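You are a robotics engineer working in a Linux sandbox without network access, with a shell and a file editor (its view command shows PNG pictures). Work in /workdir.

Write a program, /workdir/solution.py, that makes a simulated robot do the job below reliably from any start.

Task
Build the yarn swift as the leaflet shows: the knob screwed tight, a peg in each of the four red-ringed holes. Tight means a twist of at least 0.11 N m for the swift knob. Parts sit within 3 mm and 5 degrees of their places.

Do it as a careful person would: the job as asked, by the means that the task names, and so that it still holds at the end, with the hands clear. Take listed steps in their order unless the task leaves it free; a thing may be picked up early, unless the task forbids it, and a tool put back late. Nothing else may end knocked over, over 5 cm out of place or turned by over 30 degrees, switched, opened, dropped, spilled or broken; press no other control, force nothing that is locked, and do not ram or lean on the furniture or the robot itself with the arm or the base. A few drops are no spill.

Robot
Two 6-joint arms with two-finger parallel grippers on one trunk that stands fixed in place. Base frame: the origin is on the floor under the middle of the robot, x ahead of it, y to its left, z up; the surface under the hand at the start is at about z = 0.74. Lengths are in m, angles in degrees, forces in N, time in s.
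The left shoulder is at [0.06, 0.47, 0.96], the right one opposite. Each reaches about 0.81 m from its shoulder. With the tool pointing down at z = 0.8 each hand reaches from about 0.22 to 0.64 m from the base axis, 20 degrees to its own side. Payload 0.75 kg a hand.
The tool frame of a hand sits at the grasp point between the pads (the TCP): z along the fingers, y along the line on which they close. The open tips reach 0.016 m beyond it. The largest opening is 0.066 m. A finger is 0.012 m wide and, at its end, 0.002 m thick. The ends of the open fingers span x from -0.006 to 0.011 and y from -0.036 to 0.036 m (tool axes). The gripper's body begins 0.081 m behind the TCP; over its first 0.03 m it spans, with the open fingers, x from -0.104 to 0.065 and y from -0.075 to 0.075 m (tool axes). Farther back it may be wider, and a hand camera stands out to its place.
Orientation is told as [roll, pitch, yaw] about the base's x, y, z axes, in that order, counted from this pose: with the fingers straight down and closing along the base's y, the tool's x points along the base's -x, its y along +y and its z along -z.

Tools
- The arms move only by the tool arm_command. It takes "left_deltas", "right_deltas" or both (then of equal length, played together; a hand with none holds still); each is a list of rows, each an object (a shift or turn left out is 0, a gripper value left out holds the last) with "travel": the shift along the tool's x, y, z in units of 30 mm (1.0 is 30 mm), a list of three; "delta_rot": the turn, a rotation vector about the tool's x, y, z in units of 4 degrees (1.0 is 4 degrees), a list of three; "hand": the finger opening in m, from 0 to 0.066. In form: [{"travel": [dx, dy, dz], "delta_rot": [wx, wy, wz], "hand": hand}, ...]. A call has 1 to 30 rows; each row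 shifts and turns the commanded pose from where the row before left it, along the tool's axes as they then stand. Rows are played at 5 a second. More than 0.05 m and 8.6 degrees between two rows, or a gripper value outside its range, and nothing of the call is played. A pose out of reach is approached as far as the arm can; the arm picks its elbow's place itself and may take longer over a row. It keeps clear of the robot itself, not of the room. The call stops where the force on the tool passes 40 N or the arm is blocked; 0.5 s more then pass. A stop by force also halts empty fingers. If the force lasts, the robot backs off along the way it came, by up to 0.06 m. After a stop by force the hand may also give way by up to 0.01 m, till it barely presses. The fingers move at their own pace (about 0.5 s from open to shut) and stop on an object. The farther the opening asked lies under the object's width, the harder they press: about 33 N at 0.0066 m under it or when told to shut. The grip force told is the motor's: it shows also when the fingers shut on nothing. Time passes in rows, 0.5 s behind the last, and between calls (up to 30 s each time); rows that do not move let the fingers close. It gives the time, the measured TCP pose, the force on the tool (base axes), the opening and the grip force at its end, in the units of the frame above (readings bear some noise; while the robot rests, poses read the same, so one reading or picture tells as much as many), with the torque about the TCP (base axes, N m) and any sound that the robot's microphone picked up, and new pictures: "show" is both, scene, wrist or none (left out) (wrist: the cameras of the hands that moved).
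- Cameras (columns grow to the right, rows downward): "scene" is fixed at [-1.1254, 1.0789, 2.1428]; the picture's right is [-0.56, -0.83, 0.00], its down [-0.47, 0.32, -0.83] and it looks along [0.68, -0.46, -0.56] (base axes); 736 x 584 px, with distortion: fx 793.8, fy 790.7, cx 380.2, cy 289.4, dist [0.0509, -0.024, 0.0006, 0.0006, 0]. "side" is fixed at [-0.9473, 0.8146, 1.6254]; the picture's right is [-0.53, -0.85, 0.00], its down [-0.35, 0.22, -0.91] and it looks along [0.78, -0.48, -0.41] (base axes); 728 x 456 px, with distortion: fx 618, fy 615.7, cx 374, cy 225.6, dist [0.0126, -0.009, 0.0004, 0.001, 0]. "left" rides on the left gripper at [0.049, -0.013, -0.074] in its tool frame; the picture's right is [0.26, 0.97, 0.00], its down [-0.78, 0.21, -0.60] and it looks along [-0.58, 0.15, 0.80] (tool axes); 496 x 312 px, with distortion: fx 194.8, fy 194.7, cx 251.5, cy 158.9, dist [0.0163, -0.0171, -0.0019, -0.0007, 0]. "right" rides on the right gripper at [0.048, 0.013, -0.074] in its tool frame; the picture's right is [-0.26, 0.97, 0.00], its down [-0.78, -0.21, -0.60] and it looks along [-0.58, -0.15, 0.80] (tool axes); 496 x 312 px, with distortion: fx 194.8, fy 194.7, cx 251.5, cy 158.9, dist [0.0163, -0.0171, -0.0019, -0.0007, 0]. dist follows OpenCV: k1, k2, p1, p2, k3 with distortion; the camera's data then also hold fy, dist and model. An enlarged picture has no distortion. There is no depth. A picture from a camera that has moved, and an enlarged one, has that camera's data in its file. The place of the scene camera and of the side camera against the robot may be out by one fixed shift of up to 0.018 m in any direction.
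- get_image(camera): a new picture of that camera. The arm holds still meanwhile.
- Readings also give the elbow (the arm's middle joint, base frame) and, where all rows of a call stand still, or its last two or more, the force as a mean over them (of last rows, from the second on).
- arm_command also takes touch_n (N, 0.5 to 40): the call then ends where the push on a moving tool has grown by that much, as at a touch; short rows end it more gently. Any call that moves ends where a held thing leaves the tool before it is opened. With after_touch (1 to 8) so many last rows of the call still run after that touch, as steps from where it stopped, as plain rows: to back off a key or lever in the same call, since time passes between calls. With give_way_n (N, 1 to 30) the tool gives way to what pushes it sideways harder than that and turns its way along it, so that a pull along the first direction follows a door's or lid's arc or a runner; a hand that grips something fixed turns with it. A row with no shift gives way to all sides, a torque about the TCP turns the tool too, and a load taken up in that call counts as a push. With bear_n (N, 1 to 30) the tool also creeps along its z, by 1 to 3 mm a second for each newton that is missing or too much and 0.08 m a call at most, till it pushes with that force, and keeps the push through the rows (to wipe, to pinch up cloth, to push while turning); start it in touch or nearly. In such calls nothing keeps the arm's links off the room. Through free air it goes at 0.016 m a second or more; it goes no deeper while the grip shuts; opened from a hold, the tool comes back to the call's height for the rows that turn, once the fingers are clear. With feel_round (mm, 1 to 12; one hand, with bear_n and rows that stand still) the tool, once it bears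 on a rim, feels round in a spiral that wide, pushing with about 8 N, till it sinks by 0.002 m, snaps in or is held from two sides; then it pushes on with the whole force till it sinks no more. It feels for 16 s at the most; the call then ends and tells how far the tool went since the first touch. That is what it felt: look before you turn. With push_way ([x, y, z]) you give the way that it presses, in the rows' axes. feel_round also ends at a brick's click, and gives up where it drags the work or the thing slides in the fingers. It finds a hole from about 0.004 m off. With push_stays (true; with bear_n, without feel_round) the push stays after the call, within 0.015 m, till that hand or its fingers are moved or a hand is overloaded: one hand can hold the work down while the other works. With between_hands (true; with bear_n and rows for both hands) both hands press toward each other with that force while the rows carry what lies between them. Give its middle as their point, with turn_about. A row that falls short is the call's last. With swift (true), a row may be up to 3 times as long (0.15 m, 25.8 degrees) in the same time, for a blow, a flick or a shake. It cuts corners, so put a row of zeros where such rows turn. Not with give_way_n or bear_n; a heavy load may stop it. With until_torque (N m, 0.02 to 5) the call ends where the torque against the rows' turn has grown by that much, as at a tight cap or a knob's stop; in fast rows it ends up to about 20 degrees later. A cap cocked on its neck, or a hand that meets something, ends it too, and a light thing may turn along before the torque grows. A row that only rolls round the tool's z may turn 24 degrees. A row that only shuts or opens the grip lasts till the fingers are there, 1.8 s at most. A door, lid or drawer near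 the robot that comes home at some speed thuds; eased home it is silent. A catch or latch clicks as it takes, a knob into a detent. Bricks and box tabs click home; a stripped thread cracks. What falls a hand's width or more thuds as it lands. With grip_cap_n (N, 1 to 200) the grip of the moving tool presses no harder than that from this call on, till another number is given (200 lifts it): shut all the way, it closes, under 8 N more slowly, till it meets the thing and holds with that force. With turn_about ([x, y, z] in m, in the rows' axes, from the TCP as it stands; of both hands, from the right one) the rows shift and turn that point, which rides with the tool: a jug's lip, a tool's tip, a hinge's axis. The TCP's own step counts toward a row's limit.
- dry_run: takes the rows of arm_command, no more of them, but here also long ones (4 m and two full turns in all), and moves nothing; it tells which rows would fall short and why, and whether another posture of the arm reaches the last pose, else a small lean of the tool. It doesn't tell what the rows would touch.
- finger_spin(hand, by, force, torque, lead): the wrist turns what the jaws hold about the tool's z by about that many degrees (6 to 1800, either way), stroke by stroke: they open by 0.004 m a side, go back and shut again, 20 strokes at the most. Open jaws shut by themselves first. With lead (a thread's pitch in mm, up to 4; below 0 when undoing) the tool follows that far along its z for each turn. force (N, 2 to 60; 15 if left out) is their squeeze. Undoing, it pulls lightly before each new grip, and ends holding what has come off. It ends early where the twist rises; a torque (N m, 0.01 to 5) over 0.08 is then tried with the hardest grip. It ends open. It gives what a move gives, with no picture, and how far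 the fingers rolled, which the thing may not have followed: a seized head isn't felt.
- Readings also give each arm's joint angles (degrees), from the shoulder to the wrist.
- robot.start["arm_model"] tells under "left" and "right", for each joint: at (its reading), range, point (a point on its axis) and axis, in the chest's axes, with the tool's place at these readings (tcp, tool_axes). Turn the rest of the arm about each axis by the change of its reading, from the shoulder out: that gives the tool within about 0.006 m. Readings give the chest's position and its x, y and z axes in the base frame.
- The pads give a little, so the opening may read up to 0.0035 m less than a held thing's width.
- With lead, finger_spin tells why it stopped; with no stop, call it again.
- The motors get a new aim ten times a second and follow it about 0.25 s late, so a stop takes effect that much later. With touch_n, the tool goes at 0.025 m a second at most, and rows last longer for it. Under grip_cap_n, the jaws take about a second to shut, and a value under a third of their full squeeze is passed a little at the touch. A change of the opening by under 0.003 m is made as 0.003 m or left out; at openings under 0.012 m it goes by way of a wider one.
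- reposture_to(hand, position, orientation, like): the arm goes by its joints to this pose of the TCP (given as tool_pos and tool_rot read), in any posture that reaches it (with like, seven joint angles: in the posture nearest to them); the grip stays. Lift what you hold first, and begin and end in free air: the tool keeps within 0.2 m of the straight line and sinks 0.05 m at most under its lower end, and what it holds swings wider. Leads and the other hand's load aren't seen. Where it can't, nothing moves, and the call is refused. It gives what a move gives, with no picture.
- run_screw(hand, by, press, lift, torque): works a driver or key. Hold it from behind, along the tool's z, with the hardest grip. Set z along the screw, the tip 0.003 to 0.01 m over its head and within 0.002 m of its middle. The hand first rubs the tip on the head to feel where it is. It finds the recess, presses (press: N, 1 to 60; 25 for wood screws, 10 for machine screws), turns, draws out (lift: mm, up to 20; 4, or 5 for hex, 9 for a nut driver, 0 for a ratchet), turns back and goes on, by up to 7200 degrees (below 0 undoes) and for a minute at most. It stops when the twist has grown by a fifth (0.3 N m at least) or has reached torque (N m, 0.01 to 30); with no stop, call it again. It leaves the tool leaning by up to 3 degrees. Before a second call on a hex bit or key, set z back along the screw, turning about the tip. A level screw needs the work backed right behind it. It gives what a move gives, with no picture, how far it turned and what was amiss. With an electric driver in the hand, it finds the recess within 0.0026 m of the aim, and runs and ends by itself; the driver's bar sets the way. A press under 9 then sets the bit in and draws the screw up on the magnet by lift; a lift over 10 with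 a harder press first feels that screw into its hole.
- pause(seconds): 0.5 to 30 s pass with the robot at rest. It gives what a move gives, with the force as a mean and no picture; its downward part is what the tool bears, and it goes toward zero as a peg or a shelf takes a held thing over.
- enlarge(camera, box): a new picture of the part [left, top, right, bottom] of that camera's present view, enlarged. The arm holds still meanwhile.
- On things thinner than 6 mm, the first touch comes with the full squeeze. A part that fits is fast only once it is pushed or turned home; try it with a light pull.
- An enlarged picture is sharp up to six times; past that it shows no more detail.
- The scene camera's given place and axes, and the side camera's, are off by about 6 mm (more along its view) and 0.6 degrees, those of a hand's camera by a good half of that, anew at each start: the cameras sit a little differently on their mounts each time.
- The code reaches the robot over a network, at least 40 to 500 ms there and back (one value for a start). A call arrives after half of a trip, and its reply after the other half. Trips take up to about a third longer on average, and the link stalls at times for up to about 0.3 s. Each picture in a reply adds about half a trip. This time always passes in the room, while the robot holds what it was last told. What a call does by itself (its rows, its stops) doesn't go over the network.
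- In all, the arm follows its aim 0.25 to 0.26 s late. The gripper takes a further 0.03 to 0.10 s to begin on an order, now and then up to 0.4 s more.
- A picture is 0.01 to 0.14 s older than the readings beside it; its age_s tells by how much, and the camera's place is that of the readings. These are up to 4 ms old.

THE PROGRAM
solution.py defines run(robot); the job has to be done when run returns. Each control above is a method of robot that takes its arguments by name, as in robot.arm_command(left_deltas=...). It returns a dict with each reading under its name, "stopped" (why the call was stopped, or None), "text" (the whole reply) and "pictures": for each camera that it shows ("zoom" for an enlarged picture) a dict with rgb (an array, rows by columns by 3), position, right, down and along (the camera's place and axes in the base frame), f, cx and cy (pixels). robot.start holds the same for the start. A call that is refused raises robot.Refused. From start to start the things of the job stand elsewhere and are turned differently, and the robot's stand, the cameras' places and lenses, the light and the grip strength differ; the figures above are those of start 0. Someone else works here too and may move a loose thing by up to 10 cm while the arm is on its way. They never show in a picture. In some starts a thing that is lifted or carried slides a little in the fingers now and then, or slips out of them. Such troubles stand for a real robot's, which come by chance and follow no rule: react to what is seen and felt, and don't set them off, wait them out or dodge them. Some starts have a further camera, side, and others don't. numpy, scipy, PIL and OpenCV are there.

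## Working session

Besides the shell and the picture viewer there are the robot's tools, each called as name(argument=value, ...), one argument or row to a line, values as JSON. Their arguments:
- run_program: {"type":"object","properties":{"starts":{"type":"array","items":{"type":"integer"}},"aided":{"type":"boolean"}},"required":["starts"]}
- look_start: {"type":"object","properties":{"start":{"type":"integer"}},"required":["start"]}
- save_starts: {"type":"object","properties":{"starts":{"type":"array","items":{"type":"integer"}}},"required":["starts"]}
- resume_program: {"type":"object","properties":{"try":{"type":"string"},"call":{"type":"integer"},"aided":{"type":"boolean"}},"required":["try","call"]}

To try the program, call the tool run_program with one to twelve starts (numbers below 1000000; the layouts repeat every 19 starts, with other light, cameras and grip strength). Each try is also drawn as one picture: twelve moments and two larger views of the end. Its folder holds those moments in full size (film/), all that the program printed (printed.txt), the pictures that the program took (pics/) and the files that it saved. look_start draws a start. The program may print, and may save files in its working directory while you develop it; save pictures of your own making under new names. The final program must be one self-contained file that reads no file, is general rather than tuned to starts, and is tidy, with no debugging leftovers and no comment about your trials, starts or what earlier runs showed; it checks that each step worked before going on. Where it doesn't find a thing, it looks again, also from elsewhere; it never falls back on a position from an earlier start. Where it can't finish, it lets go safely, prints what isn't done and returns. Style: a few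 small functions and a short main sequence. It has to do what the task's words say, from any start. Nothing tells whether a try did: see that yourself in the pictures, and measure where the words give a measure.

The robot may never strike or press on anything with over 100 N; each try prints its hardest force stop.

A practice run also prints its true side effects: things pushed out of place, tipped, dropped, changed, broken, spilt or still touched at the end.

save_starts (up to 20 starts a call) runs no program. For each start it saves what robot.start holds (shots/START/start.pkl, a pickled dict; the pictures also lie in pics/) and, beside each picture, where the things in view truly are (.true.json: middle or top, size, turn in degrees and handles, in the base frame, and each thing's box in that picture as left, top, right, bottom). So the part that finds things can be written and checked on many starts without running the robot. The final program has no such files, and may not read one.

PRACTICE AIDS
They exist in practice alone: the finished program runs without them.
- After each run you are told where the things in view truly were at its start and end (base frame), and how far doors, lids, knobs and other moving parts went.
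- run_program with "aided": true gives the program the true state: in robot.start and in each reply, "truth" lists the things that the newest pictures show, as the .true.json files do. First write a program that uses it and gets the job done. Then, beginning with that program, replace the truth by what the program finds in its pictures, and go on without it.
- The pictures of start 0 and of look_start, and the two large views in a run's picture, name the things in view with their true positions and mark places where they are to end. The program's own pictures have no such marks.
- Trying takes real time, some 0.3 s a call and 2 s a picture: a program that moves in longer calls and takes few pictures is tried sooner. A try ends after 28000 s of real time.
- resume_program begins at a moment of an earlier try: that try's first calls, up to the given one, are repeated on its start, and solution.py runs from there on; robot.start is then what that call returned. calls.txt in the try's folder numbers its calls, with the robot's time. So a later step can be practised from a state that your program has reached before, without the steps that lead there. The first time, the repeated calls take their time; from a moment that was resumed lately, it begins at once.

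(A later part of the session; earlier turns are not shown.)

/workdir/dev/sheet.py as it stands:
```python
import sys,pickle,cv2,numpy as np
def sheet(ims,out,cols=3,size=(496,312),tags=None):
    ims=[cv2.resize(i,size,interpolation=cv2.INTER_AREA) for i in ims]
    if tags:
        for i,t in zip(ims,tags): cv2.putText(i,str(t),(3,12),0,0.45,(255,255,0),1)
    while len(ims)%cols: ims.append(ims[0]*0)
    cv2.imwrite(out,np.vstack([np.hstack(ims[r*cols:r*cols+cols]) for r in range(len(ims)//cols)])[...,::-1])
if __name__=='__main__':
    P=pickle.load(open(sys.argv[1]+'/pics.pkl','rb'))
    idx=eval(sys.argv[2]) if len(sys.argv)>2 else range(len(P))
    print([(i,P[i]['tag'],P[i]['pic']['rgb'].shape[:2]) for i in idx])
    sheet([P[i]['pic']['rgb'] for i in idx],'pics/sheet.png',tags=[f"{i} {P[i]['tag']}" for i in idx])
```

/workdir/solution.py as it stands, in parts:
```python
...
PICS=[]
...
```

View /workdir/pics/sheet.png

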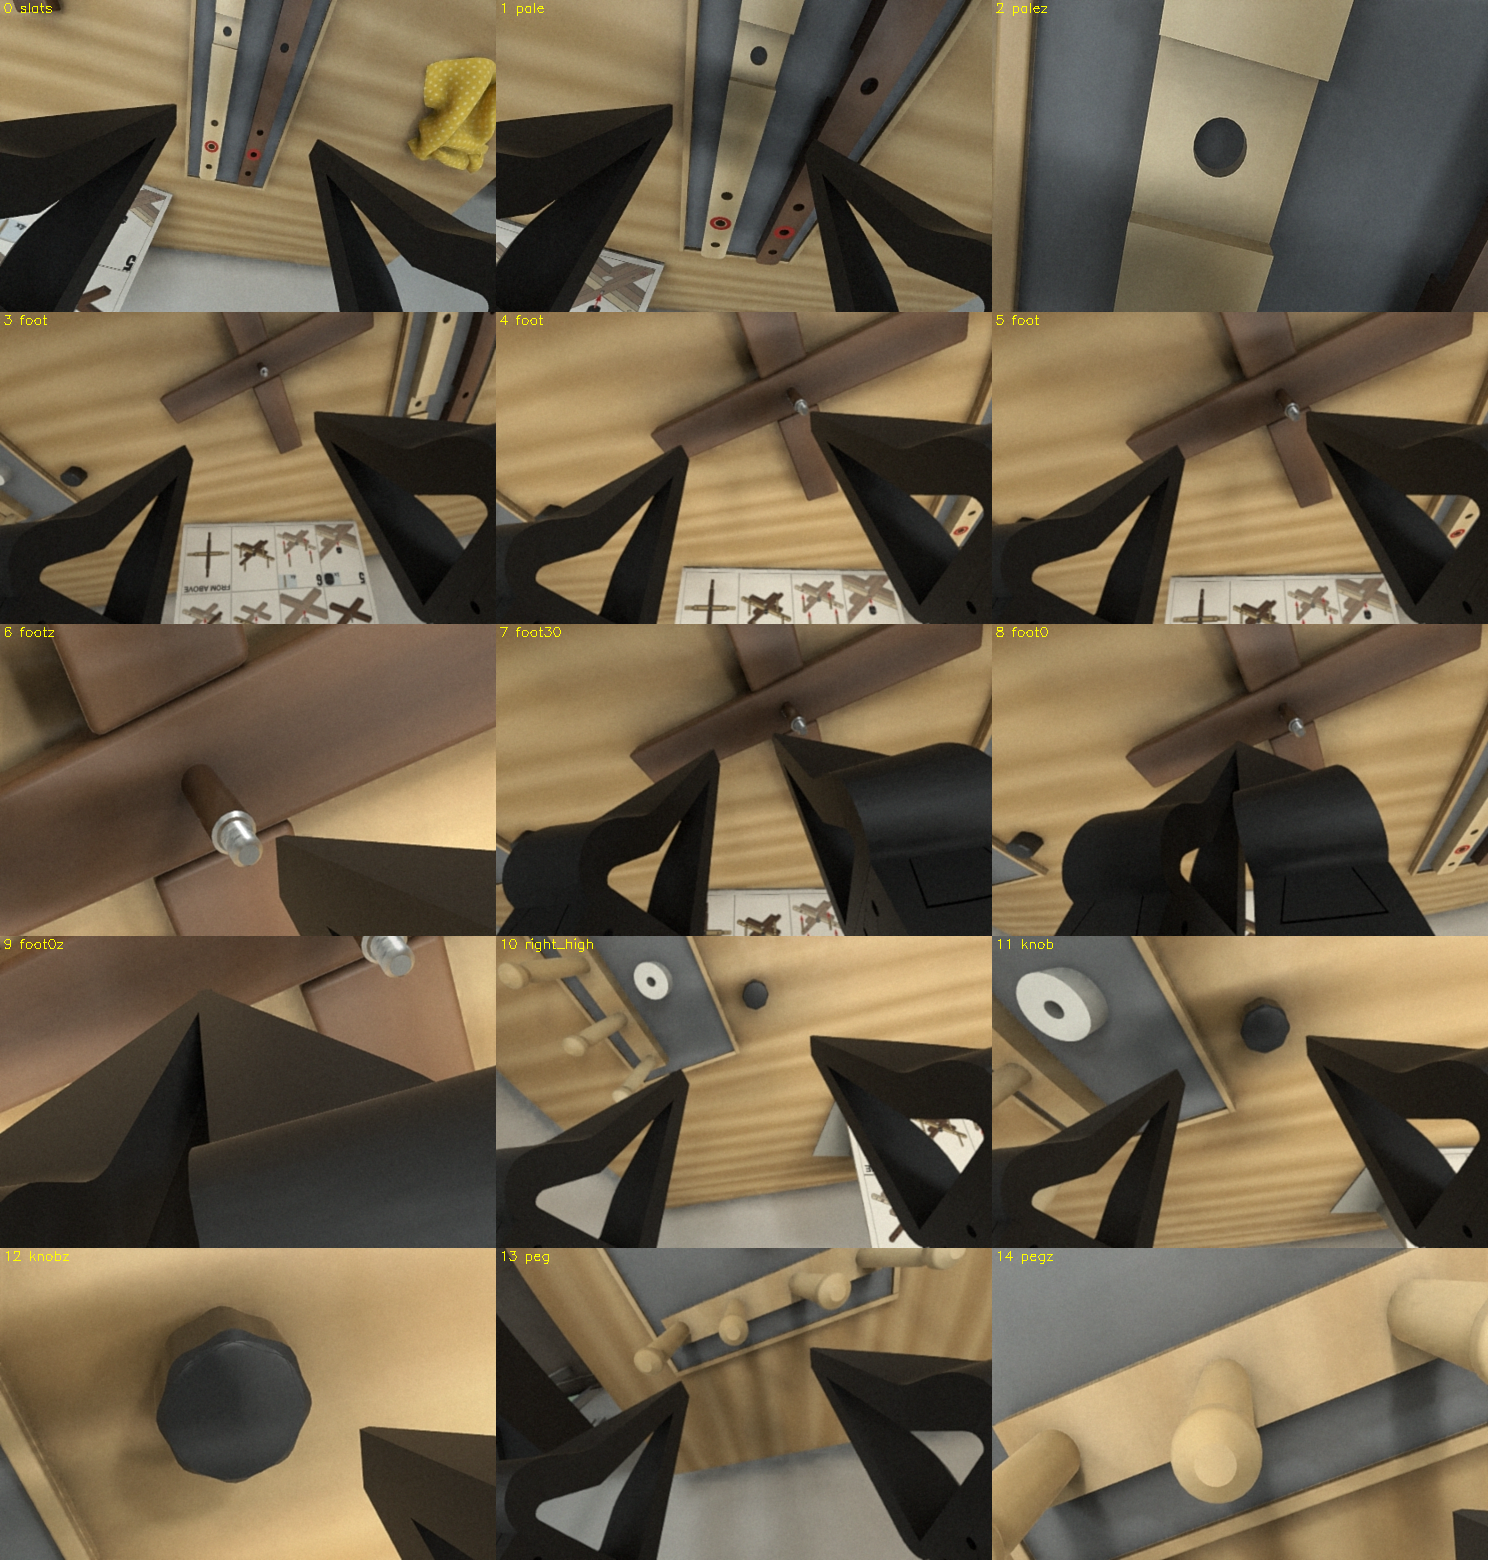

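```bash
cd /workdir
cat > dev/kin.py <<'EOF'
import numpy as np
from scipy.spatial.transform import Rotation as Rot
R0=np.diag([-1.,1,-1])
J=[0,1,3,4,5,6]
def rv(v): return Rot.from_rotvec(v).as_matrix()
def lg(R): return Rot.from_matrix(R).as_rotvec()
def pose(r,h): return np.array(r[h+'_tool_pos']), Rot.from_euler('xyz',r[h+'_tool_rot'],degrees=True).as_matrix()@R0
class Kin:
    def __init__(s,start,h):
        m=start['arm_model'][h]; c=np.array(start['chest position'])
        s.at=np.radians(m['at'])[J]; s.pt=np.array(m['point'])[J]+c; s.ax=np.array(m['axis'])[J]; s.ax/=np.linalg.norm(s.ax,axis=1)[:,None]
        s.tcp=np.array(m['tcp'])+c; s.R=Rot.from_matrix(np.array(m['tool_axes']).T).as_matrix()
    def fk(s,q,full=False):
        R=np.eye(3); t=np.zeros(3); pts=[];axs=[]
        for i in range(6):
            pts.append(R@s.pt[i]+t); axs.append(R@s.ax[i])
            Ri=rv(s.ax[i]*(q[i]-s.at[i])); t=t+R@(s.pt[i]-Ri@s.pt[i]); R=R@Ri
        p=R@s.tcp+t
        if not full: return p,R@s.R
        pts,axs=np.array(pts),np.array(axs)
        return p,R@s.R,np.vstack([np.cross(axs,p-pts).T,axs.T]),pts,axs
    def ik(s,p,R,q):
        q=np.array(q,float)
        for i in range(30):
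            pp,RR,Jm,_,_=s.fk(q,True); e=np.r_[p-pp,lg(R@RR.T)]
            if np.abs(e).max()<1e-7: break
            q+=np.linalg.solve(Jm.T@Jm+1e-8*np.eye(6),Jm.T@e)
        return q
def qread(r,h): return np.radians(r[h+'_joint angles'])[J]
EOF
cat > dev/an1.py <<'EOF'
import sys,pickle; sys.path.insert(0,'dev')
from kin import *
np.set_printoptions(precision=2,suppress=True,linewidth=200)
S=pickle.load(open('shots/8/start.pkl','rb')); K=Kin(S,'right')
prev=None
for h,p,R,r in pickle.load(open('runs/004_start8/rec.pkl','rb'))[1:]:
    q=qread(r,h); qm=K.ik(*pose(r,h),q); qc=K.ik(p,R,q)
    if prev is not None: print('cmd-meas',np.degrees(qc-qm),'dmeas',np.degrees(qm-prev[0]),'dcmd',np.degrees(qc-prev[1])[:3], 'chk',np.abs(np.degrees(qm-q)).max().round(2))
    prev=qm,qc
EOF
python3 dev/an1.py | head -42
```

```text
cmd-meas [ 0.13  0.59 -1.48  0.25  0.69  0.1 ] dmeas [ 0.01  0.08 -0.21  0.06  0.04  0.01] dcmd [ 0.  0. -0.] chk 0.1
cmd-meas [ 0.1   0.63 -1.55  0.33  0.78  0.07] dmeas [ 0.02 -0.04  0.07 -0.08 -0.09  0.03] dcmd [-0.  0. -0.] chk 0.09
cmd-meas [ 0.05  0.41 -1.09  0.25  0.49  0.02] dmeas [-0.03  0.37 -0.73  0.08  0.41 -0.04] dcmd [-0.09  0.15 -0.28] chk 0.1
cmd-meas [-0.06  0.15 -0.64  0.31  0.21 -0.08] dmeas [ 0.02  0.41 -0.73 -0.06  0.4   0.02] dcmd [-0.09  0.15 -0.28] chk 0.13
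cmd-meas [-0.13 -0.12 -0.13  0.31 -0.03 -0.15] dmeas [-0.02  0.43 -0.79  0.    0.37 -0.02] dcmd [-0.09  0.16 -0.28] chk 0.23
cmd-meas [-0.07 -0.2   0.11  0.31 -0.19 -0.3 ] dmeas [-0.14  0.24 -0.53  0.    0.29  0.06] dcmd [-0.09  0.16 -0.28] chk 0.19
cmd-meas [-0.15 -0.06 -0.14  0.31 -0.07 -0.38] dmeas [-0.01  0.02 -0.03 -0.    0.01 -0.01] dcmd [-0.09  0.16 -0.29] chk 0.2
cmd-meas [-0.06 -0.28  0.07  0.31 -0.06 -0.29] dmeas [-0.18  0.38 -0.5  -0.    0.12 -0.18] dcmd [-0.09  0.16 -0.29] chk 0.19
cmd-meas [-0.11 -0.26  0.04  0.31 -0.05 -0.33] dmeas [-0.04  0.14 -0.26 -0.    0.12 -0.04] dcmd [-0.09  0.16 -0.29] chk 0.15
cmd-meas [-0.09 -0.15 -0.14  0.31  0.01 -0.32] dmeas [-0.1   0.05 -0.12 -0.    0.08 -0.1 ] dcmd [-0.09  0.16 -0.3 ] chk 0.27
cmd-meas [-0.04 -0.25  0.27  0.39 -0.23 -0.27] dmeas [ 0.04 -0.06 -0.11 -0.08  0.11  0.04] dcmd [ 0.09 -0.16  0.3 ] chk 0.08
cmd-meas [ 0.05 -0.39  0.5   0.39 -0.33 -0.18] dmeas [-0.01 -0.02  0.06 -0.   -0.04 -0.01] dcmd [ 0.09 -0.16  0.29] chk 0.08
cmd-meas [ 0.18 -0.52  0.27  0.34 -0.25 -0.04] dmeas [-0.05 -0.03  0.52  0.05 -0.21 -0.05] dcmd [ 0.09 -0.16  0.29] chk 0.05
cmd-meas [ 0.28 -0.8   0.59  0.31 -0.42  0.05] dmeas [-0.01  0.12 -0.03  0.03  0.05 -0.01] dcmd [ 0.09 -0.16  0.29] chk 0.23
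cmd-meas [ 0.34 -0.93  0.73  0.37 -0.52  0.11] dmeas [ 0.03 -0.02  0.14 -0.06 -0.03  0.03] dcmd [ 0.09 -0.16  0.28] chk 0.19
cmd-meas [ 0.25 -0.94  0.43  0.39 -0.42  0.02] dmeas [ 0.18 -0.14  0.59 -0.03 -0.22  0.18] dcmd [ 0.09 -0.16  0.28] chk 0.06
cmd-meas [ 0.31 -1.11  0.52  0.31 -0.4   0.08] dmeas [ 0.03  0.01  0.19  0.08 -0.14  0.02] dcmd [ 0.09 -0.15  0.28] chk 0.03
cmd-meas [ 0.21 -1.26  0.71  0.36 -0.53  0.08] dmeas [ 0.19 -0.    0.08 -0.05  0.    0.09] dcmd [ 0.09 -0.15  0.28] chk 0.13
cmd-meas [ 0.19 -1.63  0.24  0.3  -0.33  0.06] dmeas [ 0.29 -0.08  1.29  0.06 -0.57  0.28] dcmd [ 0.27 -0.45  0.82] chk 0.05
cmd-meas [ 0.17 -1.87  0.6   0.29 -0.45 -0.05] dmeas [ 0.28 -0.21  0.44  0.01 -0.23  0.38] dcmd [ 0.27 -0.44  0.8 ] chk 0.05
cmd-meas [-0.09 -1.02 -0.15  0.33 -0.05 -0.31] dmeas [-0.28  0.05 -0.87 -0.04  0.32 -0.27] dcmd [-0.53  0.89 -1.62] chk 0.07
cmd-meas [-0.03 -0.8  -0.39  0.41  0.01 -0.27] dmeas [ 0.    0.   -0.18 -0.08  0.12  0.01] dcmd [ 0.06  0.23 -0.42] chk 0.16
cmd-meas [ 0.04 -0.55 -0.08  0.36 -0.09 -0.19] dmeas [-0.01 -0.02 -0.72  0.05  0.3  -0.02] dcmd [ 0.06  0.23 -0.42] chk 0.07
cmd-meas [ 0.11 -0.33 -0.46  0.36  0.07 -0.12] dmeas [-0.01  0.01 -0.04 -0.    0.03 -0.01] dcmd [ 0.06  0.23 -0.43] chk 0.12
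cmd-meas [ 0.16 -0.18 -0.28  0.41  0.02 -0.18] dmeas [ 0.01  0.09 -0.61 -0.06  0.24  0.12] dcmd [ 0.06  0.24 -0.43] chk 0.23
cmd-meas [ 0.21  0.07 -0.39  0.39  0.1  -0.12] dmeas [ 0.   -0.01 -0.33  0.03  0.12 -0.  ] dcmd [ 0.06  0.24 -0.43] chk 0.16
cmd-meas [ 0.21  0.17 -0.76  0.36  0.22 -0.02] dmeas [ 0.06  0.13 -0.07  0.03  0.08 -0.04] dcmd [ 0.06  0.24 -0.44] chk 0.13
cmd-meas [ 0.15  0.15 -0.52  0.39  0.14 -0.07] dmeas [ 0.11  0.27 -0.69 -0.03  0.28  0.12] dcmd [ 0.06  0.24 -0.44] chk 0.11
cmd-meas [ 0.22 -0.05 -0.17  0.39 -0.01 -0.  ] dmeas [-0.01  0.44 -0.8   0.    0.36 -0.01] dcmd [ 0.06  0.25 -0.45] chk 0.11
cmd-meas [ 0.16 -0.32  0.33  0.39 -0.24 -0.07] dmeas [ 0.01  0.02 -0.04  0.    0.02  0.01] dcmd [-0.06 -0.25  0.45] chk 0.16
cmd-meas [ 0.08 -0.44  0.27  0.41 -0.28 -0.15] dmeas [ 0.02 -0.12  0.5  -0.03 -0.16  0.03] dcmd [-0.06 -0.24  0.44] chk 0.07
cmd-meas [ 0.07 -0.73  0.34  0.38 -0.19 -0.16] dmeas [-0.05  0.05  0.37  0.03 -0.28 -0.05] dcmd [-0.06 -0.24  0.44] chk 0.08
cmd-meas [-0.02 -1.03  0.72  0.36 -0.42 -0.25] dmeas [0.03 0.05 0.05 0.03 0.03 0.02] dcmd [-0.06 -0.24  0.43] chk 0.23
cmd-meas [-0.05 -1.14  0.23  0.35 -0.18 -0.28] dmeas [-0.03 -0.12  0.91  0.   -0.43 -0.03] dcmd [-0.06 -0.24  0.43] chk 0.07
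cmd-meas [-0.1  -1.42  0.48  0.41 -0.23 -0.33] dmeas [-0.01  0.04  0.18 -0.06 -0.13 -0.01] dcmd [-0.06 -0.23  0.43] chk 0.14
cmd-meas [-0.06 -1.66  0.63  0.35 -0.42 -0.29] dmeas [-0.1   0.01  0.27  0.06 -0.01 -0.1 ] dcmd [-0.06 -0.23  0.42] chk 0.16
cmd-meas [-0.06 -1.85  0.58  0.38 -0.4  -0.29] dmeas [-0.06 -0.04  0.46 -0.03 -0.2  -0.05] dcmd [-0.06 -0.23  0.42] chk 0.2
cmd-meas [-0.07 -2.14  0.86  0.36 -0.52 -0.3 ] dmeas [-0.16 -0.38  0.95  0.02 -0.43 -0.17] dcmd [-0.18 -0.68  1.22] chk 0.25
cmd-meas [-0.14 -2.07  0.91  0.39 -0.5  -0.38] dmeas [-0.11 -0.73  1.14 -0.03 -0.55 -0.11] dcmd [-0.18 -0.66  1.19] chk 0.11
cmd-meas [ 0.18 -0.76 -0.21  0.39  0.03 -0.06] dmeas [ 0.04  0.03 -1.29  0.    0.54  0.04] dcmd [ 0.36  1.34 -2.42] chk 0.11
cmd-meas [ 0.19 -0.76  0.08  0.33 -0.19 -0.03] dmeas [-0.01 -0.03 -0.44  0.06  0.39 -0.02] dcmd [ 0.   -0.02 -0.15] chk 0.11
cmd-meas [ 0.16 -0.75 -0.11  0.42  0.05 -0.08] dmeas [ 0.04 -0.03  0.04 -0.08 -0.06  0.05] dcmd [-0.   -0.02 -0.15] chk 0.05
```

```bash
cd /workdir; cat > dev/vis0.py <<'EOF'
import numpy as np, cv2
from kin import *
def T4(R,p):
    T=np.eye(4); T[:3,:3]=R; T[:3,3]=p; return T
def Rz(a): return rv([0,0,np.radians(a)])
class View:
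    def __init__(s,pic):
        s.K=np.array([[pic['f'],0,pic['cx']],[0,pic.get('fy',pic['f']),pic['cy']],[0,0,1]])
        s.rgb=pic['rgb']
        if 'dist' in pic: s.rgb=cv2.undistort(s.rgb,s.K,np.array(pic['dist']))
        s.img=np.sqrt(s.rgb.astype(np.float32)+4)
        s.T=T4(Rot.from_matrix(np.array([pic['right'],pic['down'],pic['along']]).T).as_matrix(),pic['position'])
    def px(s,P):
        u=P@s.K.T; return u[...,:2]/np.maximum(u[...,2:],1e-4)
def apply(T,P): return P@T[:3,:3].T+T[:3,3]
def unit(v): return v/np.linalg.norm(v,axis=-1,keepdims=True)
def seg(a,b,step):
    a,b=np.array(a,float),np.array(b,float); n=max(2,int(np.linalg.norm(b-a)/step))
    return a+np.linspace(0,1,n)[:,None]*(b-a),np.tile(unit(b-a),(n,1))
def foot_edges(eye,L=0.14,W=0.02,H=0.02,r=0.002):
    out=[]
    for k in range(4):
        R=Rz(90*k); e=eye@R
        for a,b,n in (((0.045,W-r),(L-0.006,W-r),(0,1,0)),((0.045,r-W),(L-0.006,r-W),(0,-1,0)),((L-r,0.006-W),(L-r,W-0.006),(1,0,0))):
            n=np.array(n,float); seen=(e-np.r_[a,0])@n>0
            z=r if seen else H-r
            P,T=seg((*a,z),(*b,z),0.003); m=unit(np.cross(T,P-e)); m*=np.sign(m@n)[:,None]
            out.append(((P+r*m)@R.T,T@R.T))
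    return np.vstack([o[0] for o in out]),np.vstack([o[1] for o in out])
def find_edges(view,T,P,D,w):
    Pc=apply(T,P); u=view.px(Pc); t=unit(view.px(apply(T,P+1e-4*D))-u); n=np.c_[t[:,1],-t[:,0]]
    s=np.arange(-w-1,w+1.01,0.5)
    g=(u[:,None,None]+s[None,:,None,None]*n[:,None,None]+np.array([-1.5,0,1.5])[None,None,:,None]*t[:,None,None]).astype(np.float32)
    H,W=view.img.shape[:2]
    ok=(g.min((1,2))>1).all(1)&(g.max((1,2))<[W-2,H-2]).all(1)&(Pc[:,2]>0.01)
    prof=cv2.remap(view.img,g[...,0].reshape(len(u),-1),g[...,1].reshape(len(u),-1),cv2.INTER_LINEAR).reshape(len(u),len(s),3,3).mean(2)
    ok&=prof.max(2).min(1)>6.0
    d=np.linalg.norm(prof[:,4:]-prof[:,:-4],axis=2); s=s[2:-2]
    i=np.argmax(d*np.exp(-0.5*(s/(0.8*w))**2),1); ok&=(i>0)&(i<len(s)-1); i=np.clip(i,1,len(s)-2); k=np.arange(len(u))
    a,b,c=d[k,i-1],d[k,i],d[k,i+1]
    off=s[i]+0.5*np.clip(0.5*(a-c)/np.minimum(a-2*b+c,-1e-6),-1,1)
    ok&=b>0.5
    return ok,u+off[:,None]*n,n,b
def fit(view,model,T,ws=(16,10,6,4,3,3)):
    for w in ws:
        P,D=model(np.linalg.inv(T)[:3,3])
        ok,u,n,st=find_edges(view,T,P,D,w); P,u,n=P[ok],u[ok],n[ok]
        for it in range(6):
            Pc=apply(T,P); e=((view.px(Pc)-u)*n).sum(1)
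            g=np.c_[n*np.diag(view.K)[:2],-(n*(view.px(Pc)-view.K[:2,2])).sum(1)]/Pc[:,2:]@T[:3,:3]
            Jm=np.c_[g,np.cross(P,g)]; wt=1/(1+(e/(w/6 if it>1 else w/2))**2)
            x=-np.linalg.solve(Jm.T@(Jm*wt[:,None])+np.diag([1e3]*3+[10]*3),Jm.T@(wt*e))
            T=T@T4(rv(x[3:]),x[:3])
    return T,e,u
def draw(view,T,model,scale=2,col=(0,255,0),im=None):
    if im is None: im=cv2.resize(view.rgb,None,fx=scale,fy=scale,interpolation=cv2.INTER_CUBIC)
    P=model(np.linalg.inv(T)[:3,3])[0]
    for u in view.px(apply(T,P)):
        if np.abs(u).max()<3000: cv2.circle(im,tuple(np.round(((u+0.5)*scale-0.5)*16).astype(int)),10,col,-1,cv2.LINE_AA,4)
    return im
EOF
cat > dev/an2.py <<'EOF'
import sys,pickle,json; sys.path.insert(0,'dev')
from vis0 import *
from sheet import sheet
np.set_printoptions(precision=2,suppress=True,linewidth=200)
P=pickle.load(open('runs/005_start8/pics.pkl','rb'))
TF=T4(Rz(-79),[0.383,0.044,0.74]); ims=[]
pics=[P[i]['pic'] for i in (3,4,5,7,8)]+[pickle.load(open('shots/8/start.pkl','rb'))['pictures']['scene']]
for pic in pics:
    v=View(pic); T0=np.linalg.inv(v.T)@TF
    best=None
    for W in (0.019,0.020,0.021,0.022,0.023):
      for H in (0.018,0.02,0.022,0.024):
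        m=lambda e:foot_edges(e,W=W,H=H)
        T,e,u=fit(v,m,T0,(24,24,16,16,10,6,4,3,3)); sc=np.minimum(e**2,1).mean()
        if best is None or sc<best[0]: best=sc,W,H,T,m,len(e)
    T=best[3]; C=TF@np.linalg.inv(T)
    print(best[:3],best[5],(C[:3,3]-v.T[:3,3])*1000,np.degrees(lg(C[:3,:3]@v.T[:3,:3].T)))
    im=draw(v,T0,foot_edges,col=(255,0,0)); ims.append(draw(v,T,best[4],im=im))
sheet(ims[:4],'pics/sheet.png',cols=2,size=(700,440))
EOF
python3 dev/an2.py
```

```text
(np.float64(0.15417689400870185), 0.019, 0.02) 116 [ 13.67 -37.39   7.77] [ 6.24 -1.34  1.85]
(np.float64(0.0956490258869119), 0.022, 0.018) 159 [ 8.4  -0.91 11.4 ] [1.   4.91 1.26]
(np.float64(0.1052275433172647), 0.02, 0.02) 158 [-3.25  1.78 -0.28] [ 2.6  -0.46  1.18]
(np.float64(0.13068965448026792), 0.02, 0.024) 108 [88.09 16.61  7.22] [-2.76 30.02  0.48]
(np.float64(0.25590138656641614), 0.019, 0.018) 110 [-26.99  -1.68 -20.68] [  3.43 -10.45   1.11]
(np.float64(0.02659299428333515), 0.02, 0.018) 268 [ -3.16 -15.83 -15.68] [0.04 0.13 0.6 ]
```

View /workdir/pics/sheet.png

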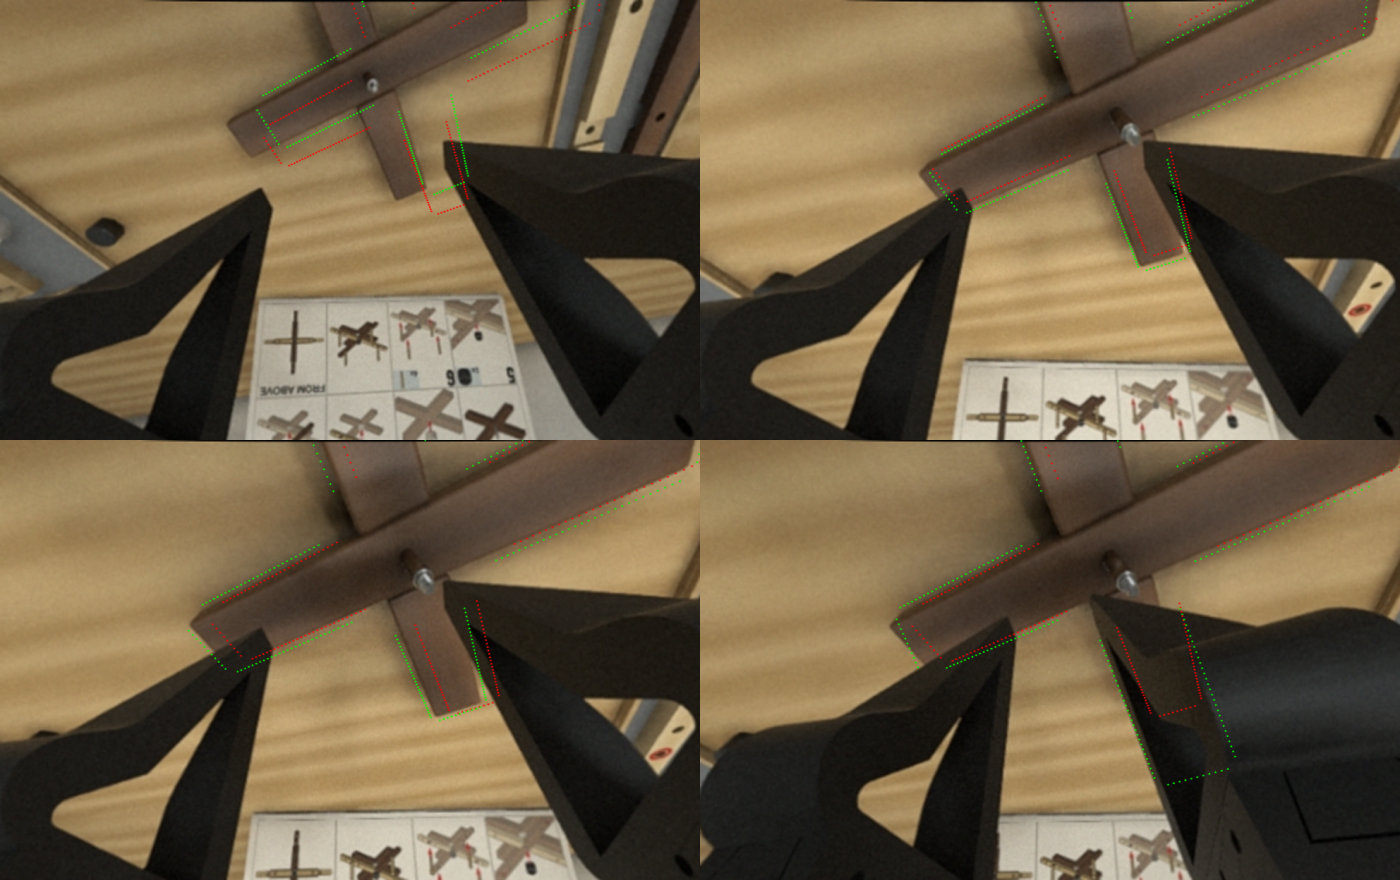

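```bash
cd /workdir
(sed -n '1,200p' dev/kin.py; cat <<'EOF'
import pickle
def T4(R,p):
    T=np.eye(4); T[:3,:3]=R; T[:3,3]=p; return T
def Rz(a): return rv([0,0,np.radians(a)])
LOG=open('log.txt','w'); REC=[]; PICS=[]
def log(*a): print(*a,file=LOG,flush=True)
class Arm:
    def __init__(s,robot,h):
        s.robot,s.h=robot,h; s.K=Kin(robot.start,h); s.r=robot.start; s.q=s.K.ik(*pose(s.r,h),qread(s.r,h)); s.sh=s.K.pt[1]
        s.sg=1 if h=='right' else -1
    def reach(s,p,R): return np.linalg.norm(p-0.2*R[:,2]-s.sh)
    def ik(s,p,R):
        d=p-0.2*R[:,2]-s.sh; az=np.arctan2(d[1],d[0]); yaw=np.arctan2(-R[0,1],R[1,1])
        q6=(s.sg*(az-yaw)+np.pi)%(2*np.pi)-np.pi
        return s.K.ik(p,R,[s.sg*az,0.5,1.3,0,1.3,q6])
    def goq(s,q,extra=0,hand=None,quiet=False,step=0.035,n=None,**k):
        p0,Ra=s.K.fk(s.q); p1,Rb=s.K.fk(q)
        n=n or max(1,int(np.ceil(max(np.linalg.norm(p1-p0)/step,np.degrees(np.abs(q-s.q)[[0,3,4,5]].sum())/8))))
        rr=[]; p,R=p0,Ra
        for i in range(1,n+1):
            pn=p0+(p1-p0)*i/n; Rn=s.K.fk(s.q+(q-s.q)*i/n)[1]
            rr.append({'travel':list(R.T@(pn-p)/0.03),'delta_rot':list(np.degrees(lg(R.T@Rn))/4)}); p,R=pn,Rn
        rr+=[{}]*extra
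        if hand is not None: rr[0]=dict(rr[0],hand=hand)
        for i in range(0,len(rr),30):
            r=s.robot.arm_command(**{s.h+'_deltas':rr[i:i+30]},**k)
        s.q=np.array(q); return s.note(r,quiet)
    def note(s,r,quiet=False):
        s.r=r; h=s.h; p1,Rb=s.K.fk(s.q); pm,Rm=pose(r,h); s.qm=s.K.ik(pm,Rm,qread(r,h))
        if not quiet: log(h[0],r['t'],'cmd',np.round(p1*1000,1),'err',np.round((pm-p1)*1000,1),np.round(np.degrees(s.q-s.qm),2),r[h+'_force'],r[h+'_opening'],r['stopped'] or '','SHORT' if 'out of reach' in r['text'] else '')
        REC.append((h,s.q,s.qm,{k:v for k,v in r.items() if k!='pictures'}))
        return r
    def go(s,p,R=None,**k):
        if R is None: R=s.K.fk(s.q)[1]
        return s.goq(s.ik(np.array(p,float),R),**k)
def proj(c,p):
    d=np.array(p)-c['position']; z=d@c['along']
    return np.array([c['cx']+c['f']*(d@c['right'])/z, c['cy']+c['f']*(d@c['down'])/z])
def snap(A,tag,box=None,cam=None):
    r=A.robot.get_image(camera=cam or A.h) if box is None else A.robot.enlarge(camera=cam or A.h,box=[float(b) for b in box])
    pic=list(r['pictures'].values())[0]
    PICS.append(dict(tag=tag,h=A.h,pic=pic,r={k:v for k,v in A.r.items() if k!='pictures'},qc=A.q,qm=A.qm,truth=r.get('truth')))
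    return pic
def dump(): pickle.dump(REC,open('rec.pkl','wb')); pickle.dump(PICS,open('pics.pkl','wb'))
def truth(robot,name): return [t for t in robot.start['truth'] if t['name']==name]
def park(A): A.go([0.30,-0.55*A.sg,1.02],R0)
EOF
) > dev/head1.py
cat dev/head1.py - > solution.py <<'EOF'
def run(robot):
    L,A=Arm(robot,'left'),Arm(robot,'right')
    f=np.array(truth(robot,'swift foot')[0]['centre'])
    park(L); park(A)
    rng=np.random.default_rng(1)
    for a in (L,A):
        n=0
        while n<22:
            az=np.degrees(np.arctan2(*(f-a.sh)[[1,0]]))
            tilt=rng.normal(0,0.2,2) if n%2 else np.zeros(2)
            R=rv([*tilt,0])@Rz(az+rng.uniform(-130,130))@R0
            d=np.array([-0.36,0.1*-a.sg,0.93]); dist=rng.uniform(0.17,0.33)
            p=f-R@(np.array([0.049,0.013*a.sg,-0.074])+dist*d)
            if a.reach(p,R)>0.585 or a.reach(p,R)<0.3 or p[2]<0.865 or p[0]<0.25 or p[0]>0.56: continue
            q=a.ik(p,R)
            if abs(q[3])>0.8 or q[4]>2.0 or abs(q[5])>2.8: continue
            a.goq(q,extra=1); snap(a,'foot'); n+=1
        p=a.K.fk(a.q)[0]; a.go([p[0],p[1]-0.1*a.sg,0.98],R0); park(a)
    dump()
EOF
```

```text
(no output)
```

run_program(
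  starts=[8,7,13,10],
  aided=true,
)

```text
start 8: the simulator could not run this start; take another

start 7: the simulator could not run this start; take another

start 13: the simulator could not run this start; take another

start 10: the simulator could not run this start; take another
```

```bash
cd /workdir; grep -c SHORT runs/006*/log.txt; python3 - <<'EOF'
import sys,pickle; sys.path.insert(0,'dev')
from sheet import sheet
ims=[]
for s in (8,7,13,10):
    P=pickle.load(open(f'runs/006_start{s}/pics.pkl','rb'))
    ims+=[P[i]['pic']['rgb'] for i in (0,5,24,31)]
sheet(ims,'pics/sheet.png',cols=4,size=(330,208))
EOF
```

```text
runs/006_start10/log.txt:0
runs/006_start13/log.txt:0
runs/006_start7/log.txt:0
runs/006_start8/log.txt:0Traceback (most recent call last):
  File "<stdin>", line 5, in <module>
FileNotFoundError: [Errno 2] No such file or directory: 'runs/006_start8/pics.pkl'
```

View /workdir/pics/sheet.png

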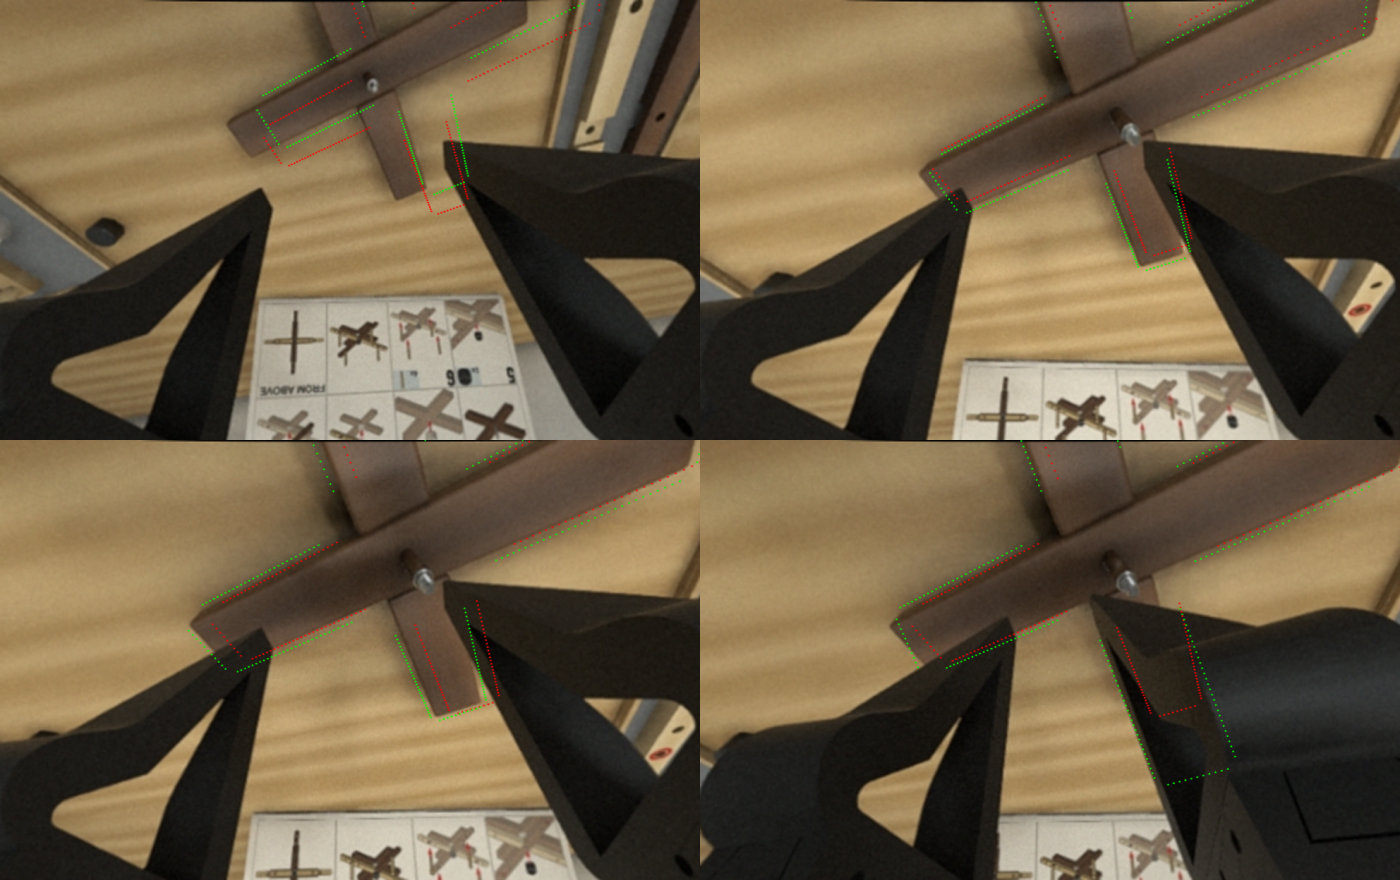

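```bash
cd /workdir
for s in 8 7 13 10; do ls -la --time-style=full-iso runs/006_start$s | tail -n +4; wc -l runs/006_start$s/log.txt; tail -n 2 runs/006_start$s/log.txt; done; ps aux --sort=-%cpu | head -5 | cut -c1-200
timeout 100 python3 - <<'EOF'
import sys,pickle,os; sys.path.insert(0,'dev'); os.chdir('/tmp')
exec(open('/workdir/dev/head1.py').read())
import json
class Rb: pass
for st in (8,7,13,10):
    rb=Rb(); rb.start=pickle.load(open(f'/workdir/shots/{st}/start.pkl','rb'))
    f=np.array([t for t in json.load(open(f'/workdir/shots/{st}/pics/000_scene.true.json'))['things'] if t['name']=='swift foot'][0]['centre'])
    rng=np.random.default_rng(1)
    for h in ('left','right'):
        a=Arm(rb,h); c1=c2=0
        for n in range(3000):
            az=np.degrees(np.arctan2(*(f-a.sh)[[1,0]]))
            R=Rz(az+rng.uniform(-130,130))@R0
            d=np.array([-0.36,0.1*-a.sg,0.93]); dist=rng.uniform(0.17,0.33)
            p=f-R@(np.array([0.049,0.013*a.sg,-0.074])+dist*d)
            if a.reach(p,R)>0.585 or a.reach(p,R)<0.3 or p[2]<0.865 or p[0]<0.25 or p[0]>0.56: continue
            c1+=1
        print(st,h,'feasible untilted samples of 3000:',c1)
EOF
```

```text
drwxr-xr-x  2 agent agent 4096 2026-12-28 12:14:10.238018853 +0000 .link
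-rw-r--r--  1 agent agent 3044 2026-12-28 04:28:28.480997605 +0000 log.txt
drwxr-xr-x  2 agent agent 4096 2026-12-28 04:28:25.117374630 +0000 pics
-rw-r--r--  1 agent agent    0 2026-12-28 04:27:30.227041271 +0000 printed.txt
-rw-r--r--  1 agent agent 4904 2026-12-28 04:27:29.861325973 +0000 solution.py
26 runs/006_start8/log.txt
l 94.8 cmd [359.2 254.9 980. ] err [ 1.3 -3.5 -3.8] [ 0.1  -0.79  0.25 -0.81  0.47  0.91] [6.1, -3.9, -0.2] 0.0659  
l 98.4 cmd [ 300.  550. 1020.] err [-2.8  0.5 -6.6] [ 1.4  -0.33 -1.01 -1.38  0.42  1.71] [-1.1, -0.9, -3.4] 0.0659  
drwxr-xr-x  2 agent agent 4096 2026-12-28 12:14:10.422018860 +0000 .link
-rw-r--r--  1 agent agent 3011 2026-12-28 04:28:36.580997901 +0000 log.txt
drwxr-xr-x  2 agent agent 4096 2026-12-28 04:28:32.326140060 +0000 pics
-rw-r--r--  1 agent agent    0 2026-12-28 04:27:30.412407810 +0000 printed.txt
-rw-r--r--  1 agent agent 4904 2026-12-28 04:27:30.110059958 +0000 solution.py
26 runs/006_start7/log.txt
l 110.2 cmd [372.5 297.4 980. ] err [ 1.1 -2.  -4.1] [ 0.19 -0.82  0.2  -0.71  0.19  0.68] [3.8, -3.7, 0.1] 0.066  
l 113.6 cmd [ 300.  550. 1020.] err [-3.3 -2.3 -5.8] [ 0.54 -0.16 -1.   -1.01  0.07  0.59] [1.4, 0.2, -2.3] 0.066  
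drwxr-xr-x  2 agent agent 4096 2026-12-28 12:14:10.606018867 +0000 .link
-rw-r--r--  1 agent agent 3032 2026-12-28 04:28:37.560997936 +0000 log.txt
drwxr-xr-x  2 agent agent 4096 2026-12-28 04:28:34.619790413 +0000 pics
-rw-r--r--  1 agent agent    0 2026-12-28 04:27:30.600605409 +0000 printed.txt
-rw-r--r--  1 agent agent 4904 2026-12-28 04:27:30.297918257 +0000 solution.py
26 runs/006_start13/log.txt
l 108.7 cmd [307.4 167.7 980. ] err [ 0.8 -0.8 -4.1] [-0.1  -0.68  0.11  0.25  0.12 -0.06] [4.0, -4.0, 1.5] 0.0661  
l 113.0 cmd [ 300.  550. 1020.] err [-2.6 -1.3 -6.1] [ 0.66  0.16 -1.32 -0.96  0.84  0.71] [-3.7, -1.2, -2.2] 0.0661  
drwxr-xr-x  2 agent agent 4096 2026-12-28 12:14:09.478018825 +0000 .link
-rw-r--r--  1 agent agent 3034 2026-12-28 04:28:31.133382831 +0000 log.txt
drwxr-xr-x  2 agent agent 4096 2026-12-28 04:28:27.383900595 +0000 pics
-rw-r--r--  1 agent agent    0 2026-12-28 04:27:29.440995447 +0000 printed.txt
-rw-r--r--  1 agent agent 4904 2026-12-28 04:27:28.554393841 +0000 solution.py
26 runs/006_start10/log.txt
l 96.4 cmd [403.8 299.2 980. ] err [-0.7 -3.8 -4.1] [-0.25 -0.7   0.12 -0.6   0.09 -0.01] [3.5, -2.9, -1.9] 0.0659  
l 99.4 cmd [ 300.  550. 1020.] err [ 1.  -1.7 -2.7] [ 0.31 -0.37 -0.21 -0.96  0.26  0.26] [4.9, 1.7, 1.1] 0.0659  
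USER       PID %CPU %MEM    VSZ   RSS TTY      STAT START   TIME COMMAND
root         1  0.2  0.3  64700 12736 ?        S<Ll 04:16   1:11 /process_api --firecracker-init --addr 0.0.0.0:2024 --max-ws-buffer-size 32768 --block-local-connections --log-vsock-port 5002 --contro
root      1307  0.1  0.0      0     0 ?        I    12:14   0:00 [kworker/1:2-mm_percpu_wq]
root      1379  0.1  0.0      0     0 ?        I    12:14   0:00 [kdamond.0]
8 left feasible untilted samples of 3000: 2512
8 right feasible untilted samples of 3000: 0
7 left feasible untilted samples of 3000: 2867
7 right feasible untilted samples of 3000: 0
13 left feasible untilted samples of 3000: 2742
13 right feasible untilted samples of 3000: 0
10 left feasible untilted samples of 3000: 2858
10 right feasible untilted samples of 3000: 0
```

```bash
cd /workdir; cat > dev/watchdog.py <<'EOF'
import threading as _th, os as _os, signal as _sg
def _alarm(*a): raise SystemExit('watchdog')
try: _sg.signal(_sg.SIGALRM,_alarm); _sg.alarm(WATCH)
except Exception: pass
_t=_th.Timer(WATCH+20,lambda:_os._exit(3)); _t.daemon=True; _t.start()
EOF
cat > dev/an3.py <<'EOF'
import sys,pickle,json,glob; sys.path.insert(0,'dev')
from vis0 import *
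from sheet import sheet
np.set_printoptions(precision=2,suppress=True,linewidth=200)
def load(f):
    p=json.load(open(f.replace('.png','.json'))); p['rgb']=cv2.imread(f)[...,::-1].copy(); return p
def foot_edges(eye,L=0.14,W=0.02,H=0.018,r=0.002):
    out=[]
    for k in range(4):
        R=Rz(90*k); e=eye@R
        for a,b,n in (((0.04,W-r),(L-0.006,W-r),(0,1,0)),((L-0.006,r-W),(0.04,r-W),(0,-1,0)),((L-r,W-0.005),(L-r,0.005-W),(1,0,0))):
            n=np.array(n,float); seen=(e-np.r_[a,0])@n>0
            z=r if seen else H-r
            P,T=seg((*a,z),(*b,z),0.003 if n[1] else 0.0015); m=unit(np.cross(T,P-e)); m*=np.sign(m@n)[:,None]
            out.append(((P+r*m)@R.T,T@R.T))
    return np.vstack([o[0] for o in out]),np.vstack([o[1] for o in out])
def frame(view,T,P,D):
    Pc=apply(T,P); u=view.px(Pc); t=unit(view.px(apply(T,P+1e-4*D))-u); return u,t,np.c_[t[:,1],-t[:,0]],Pc[:,2]>0.01
def samp(im,g): 
    g=g.astype(np.float32); return cv2.remap(im,g[...,0].reshape(len(g),-1),g[...,1].reshape(len(g),-1),cv2.INTER_LINEAR).reshape(g.shape[:-1]+im.shape[2:])
def classes(view):
    im=cv2.GaussianBlur(view.rgb.astype(np.float32),(0,0),0.8)+2
    hsv=cv2.cvtColor(view.rgb,cv2.COLOR_RGB2HSV)
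    m=(hsv[...,1]>50)&(hsv[...,2]>90)
    ref=np.median(im[m],0); l=np.log(im/ref)
    return l
if __name__=='__main__':
    ims=[]
    for st in (8,7,13,10):
        fs=sorted(glob.glob(f'runs/006_start{st}/pics/*_left.png'))
        for f in fs[1:3]:
            v=View(load(f)); l=classes(v)
            ims.append(v.rgb)
            ims.append(np.clip(np.dstack([(l[...,1]+2)*90,(l[...,0]-l[...,1])*400+100,(l[...,2]-l[...,1])*200+100]),0,255).astype(np.uint8))
    sheet(ims,'pics/sheet.png',cols=4,size=(330,208))
EOF
timeout 100 python3 dev/an3.py
```

```text
(no output)
```

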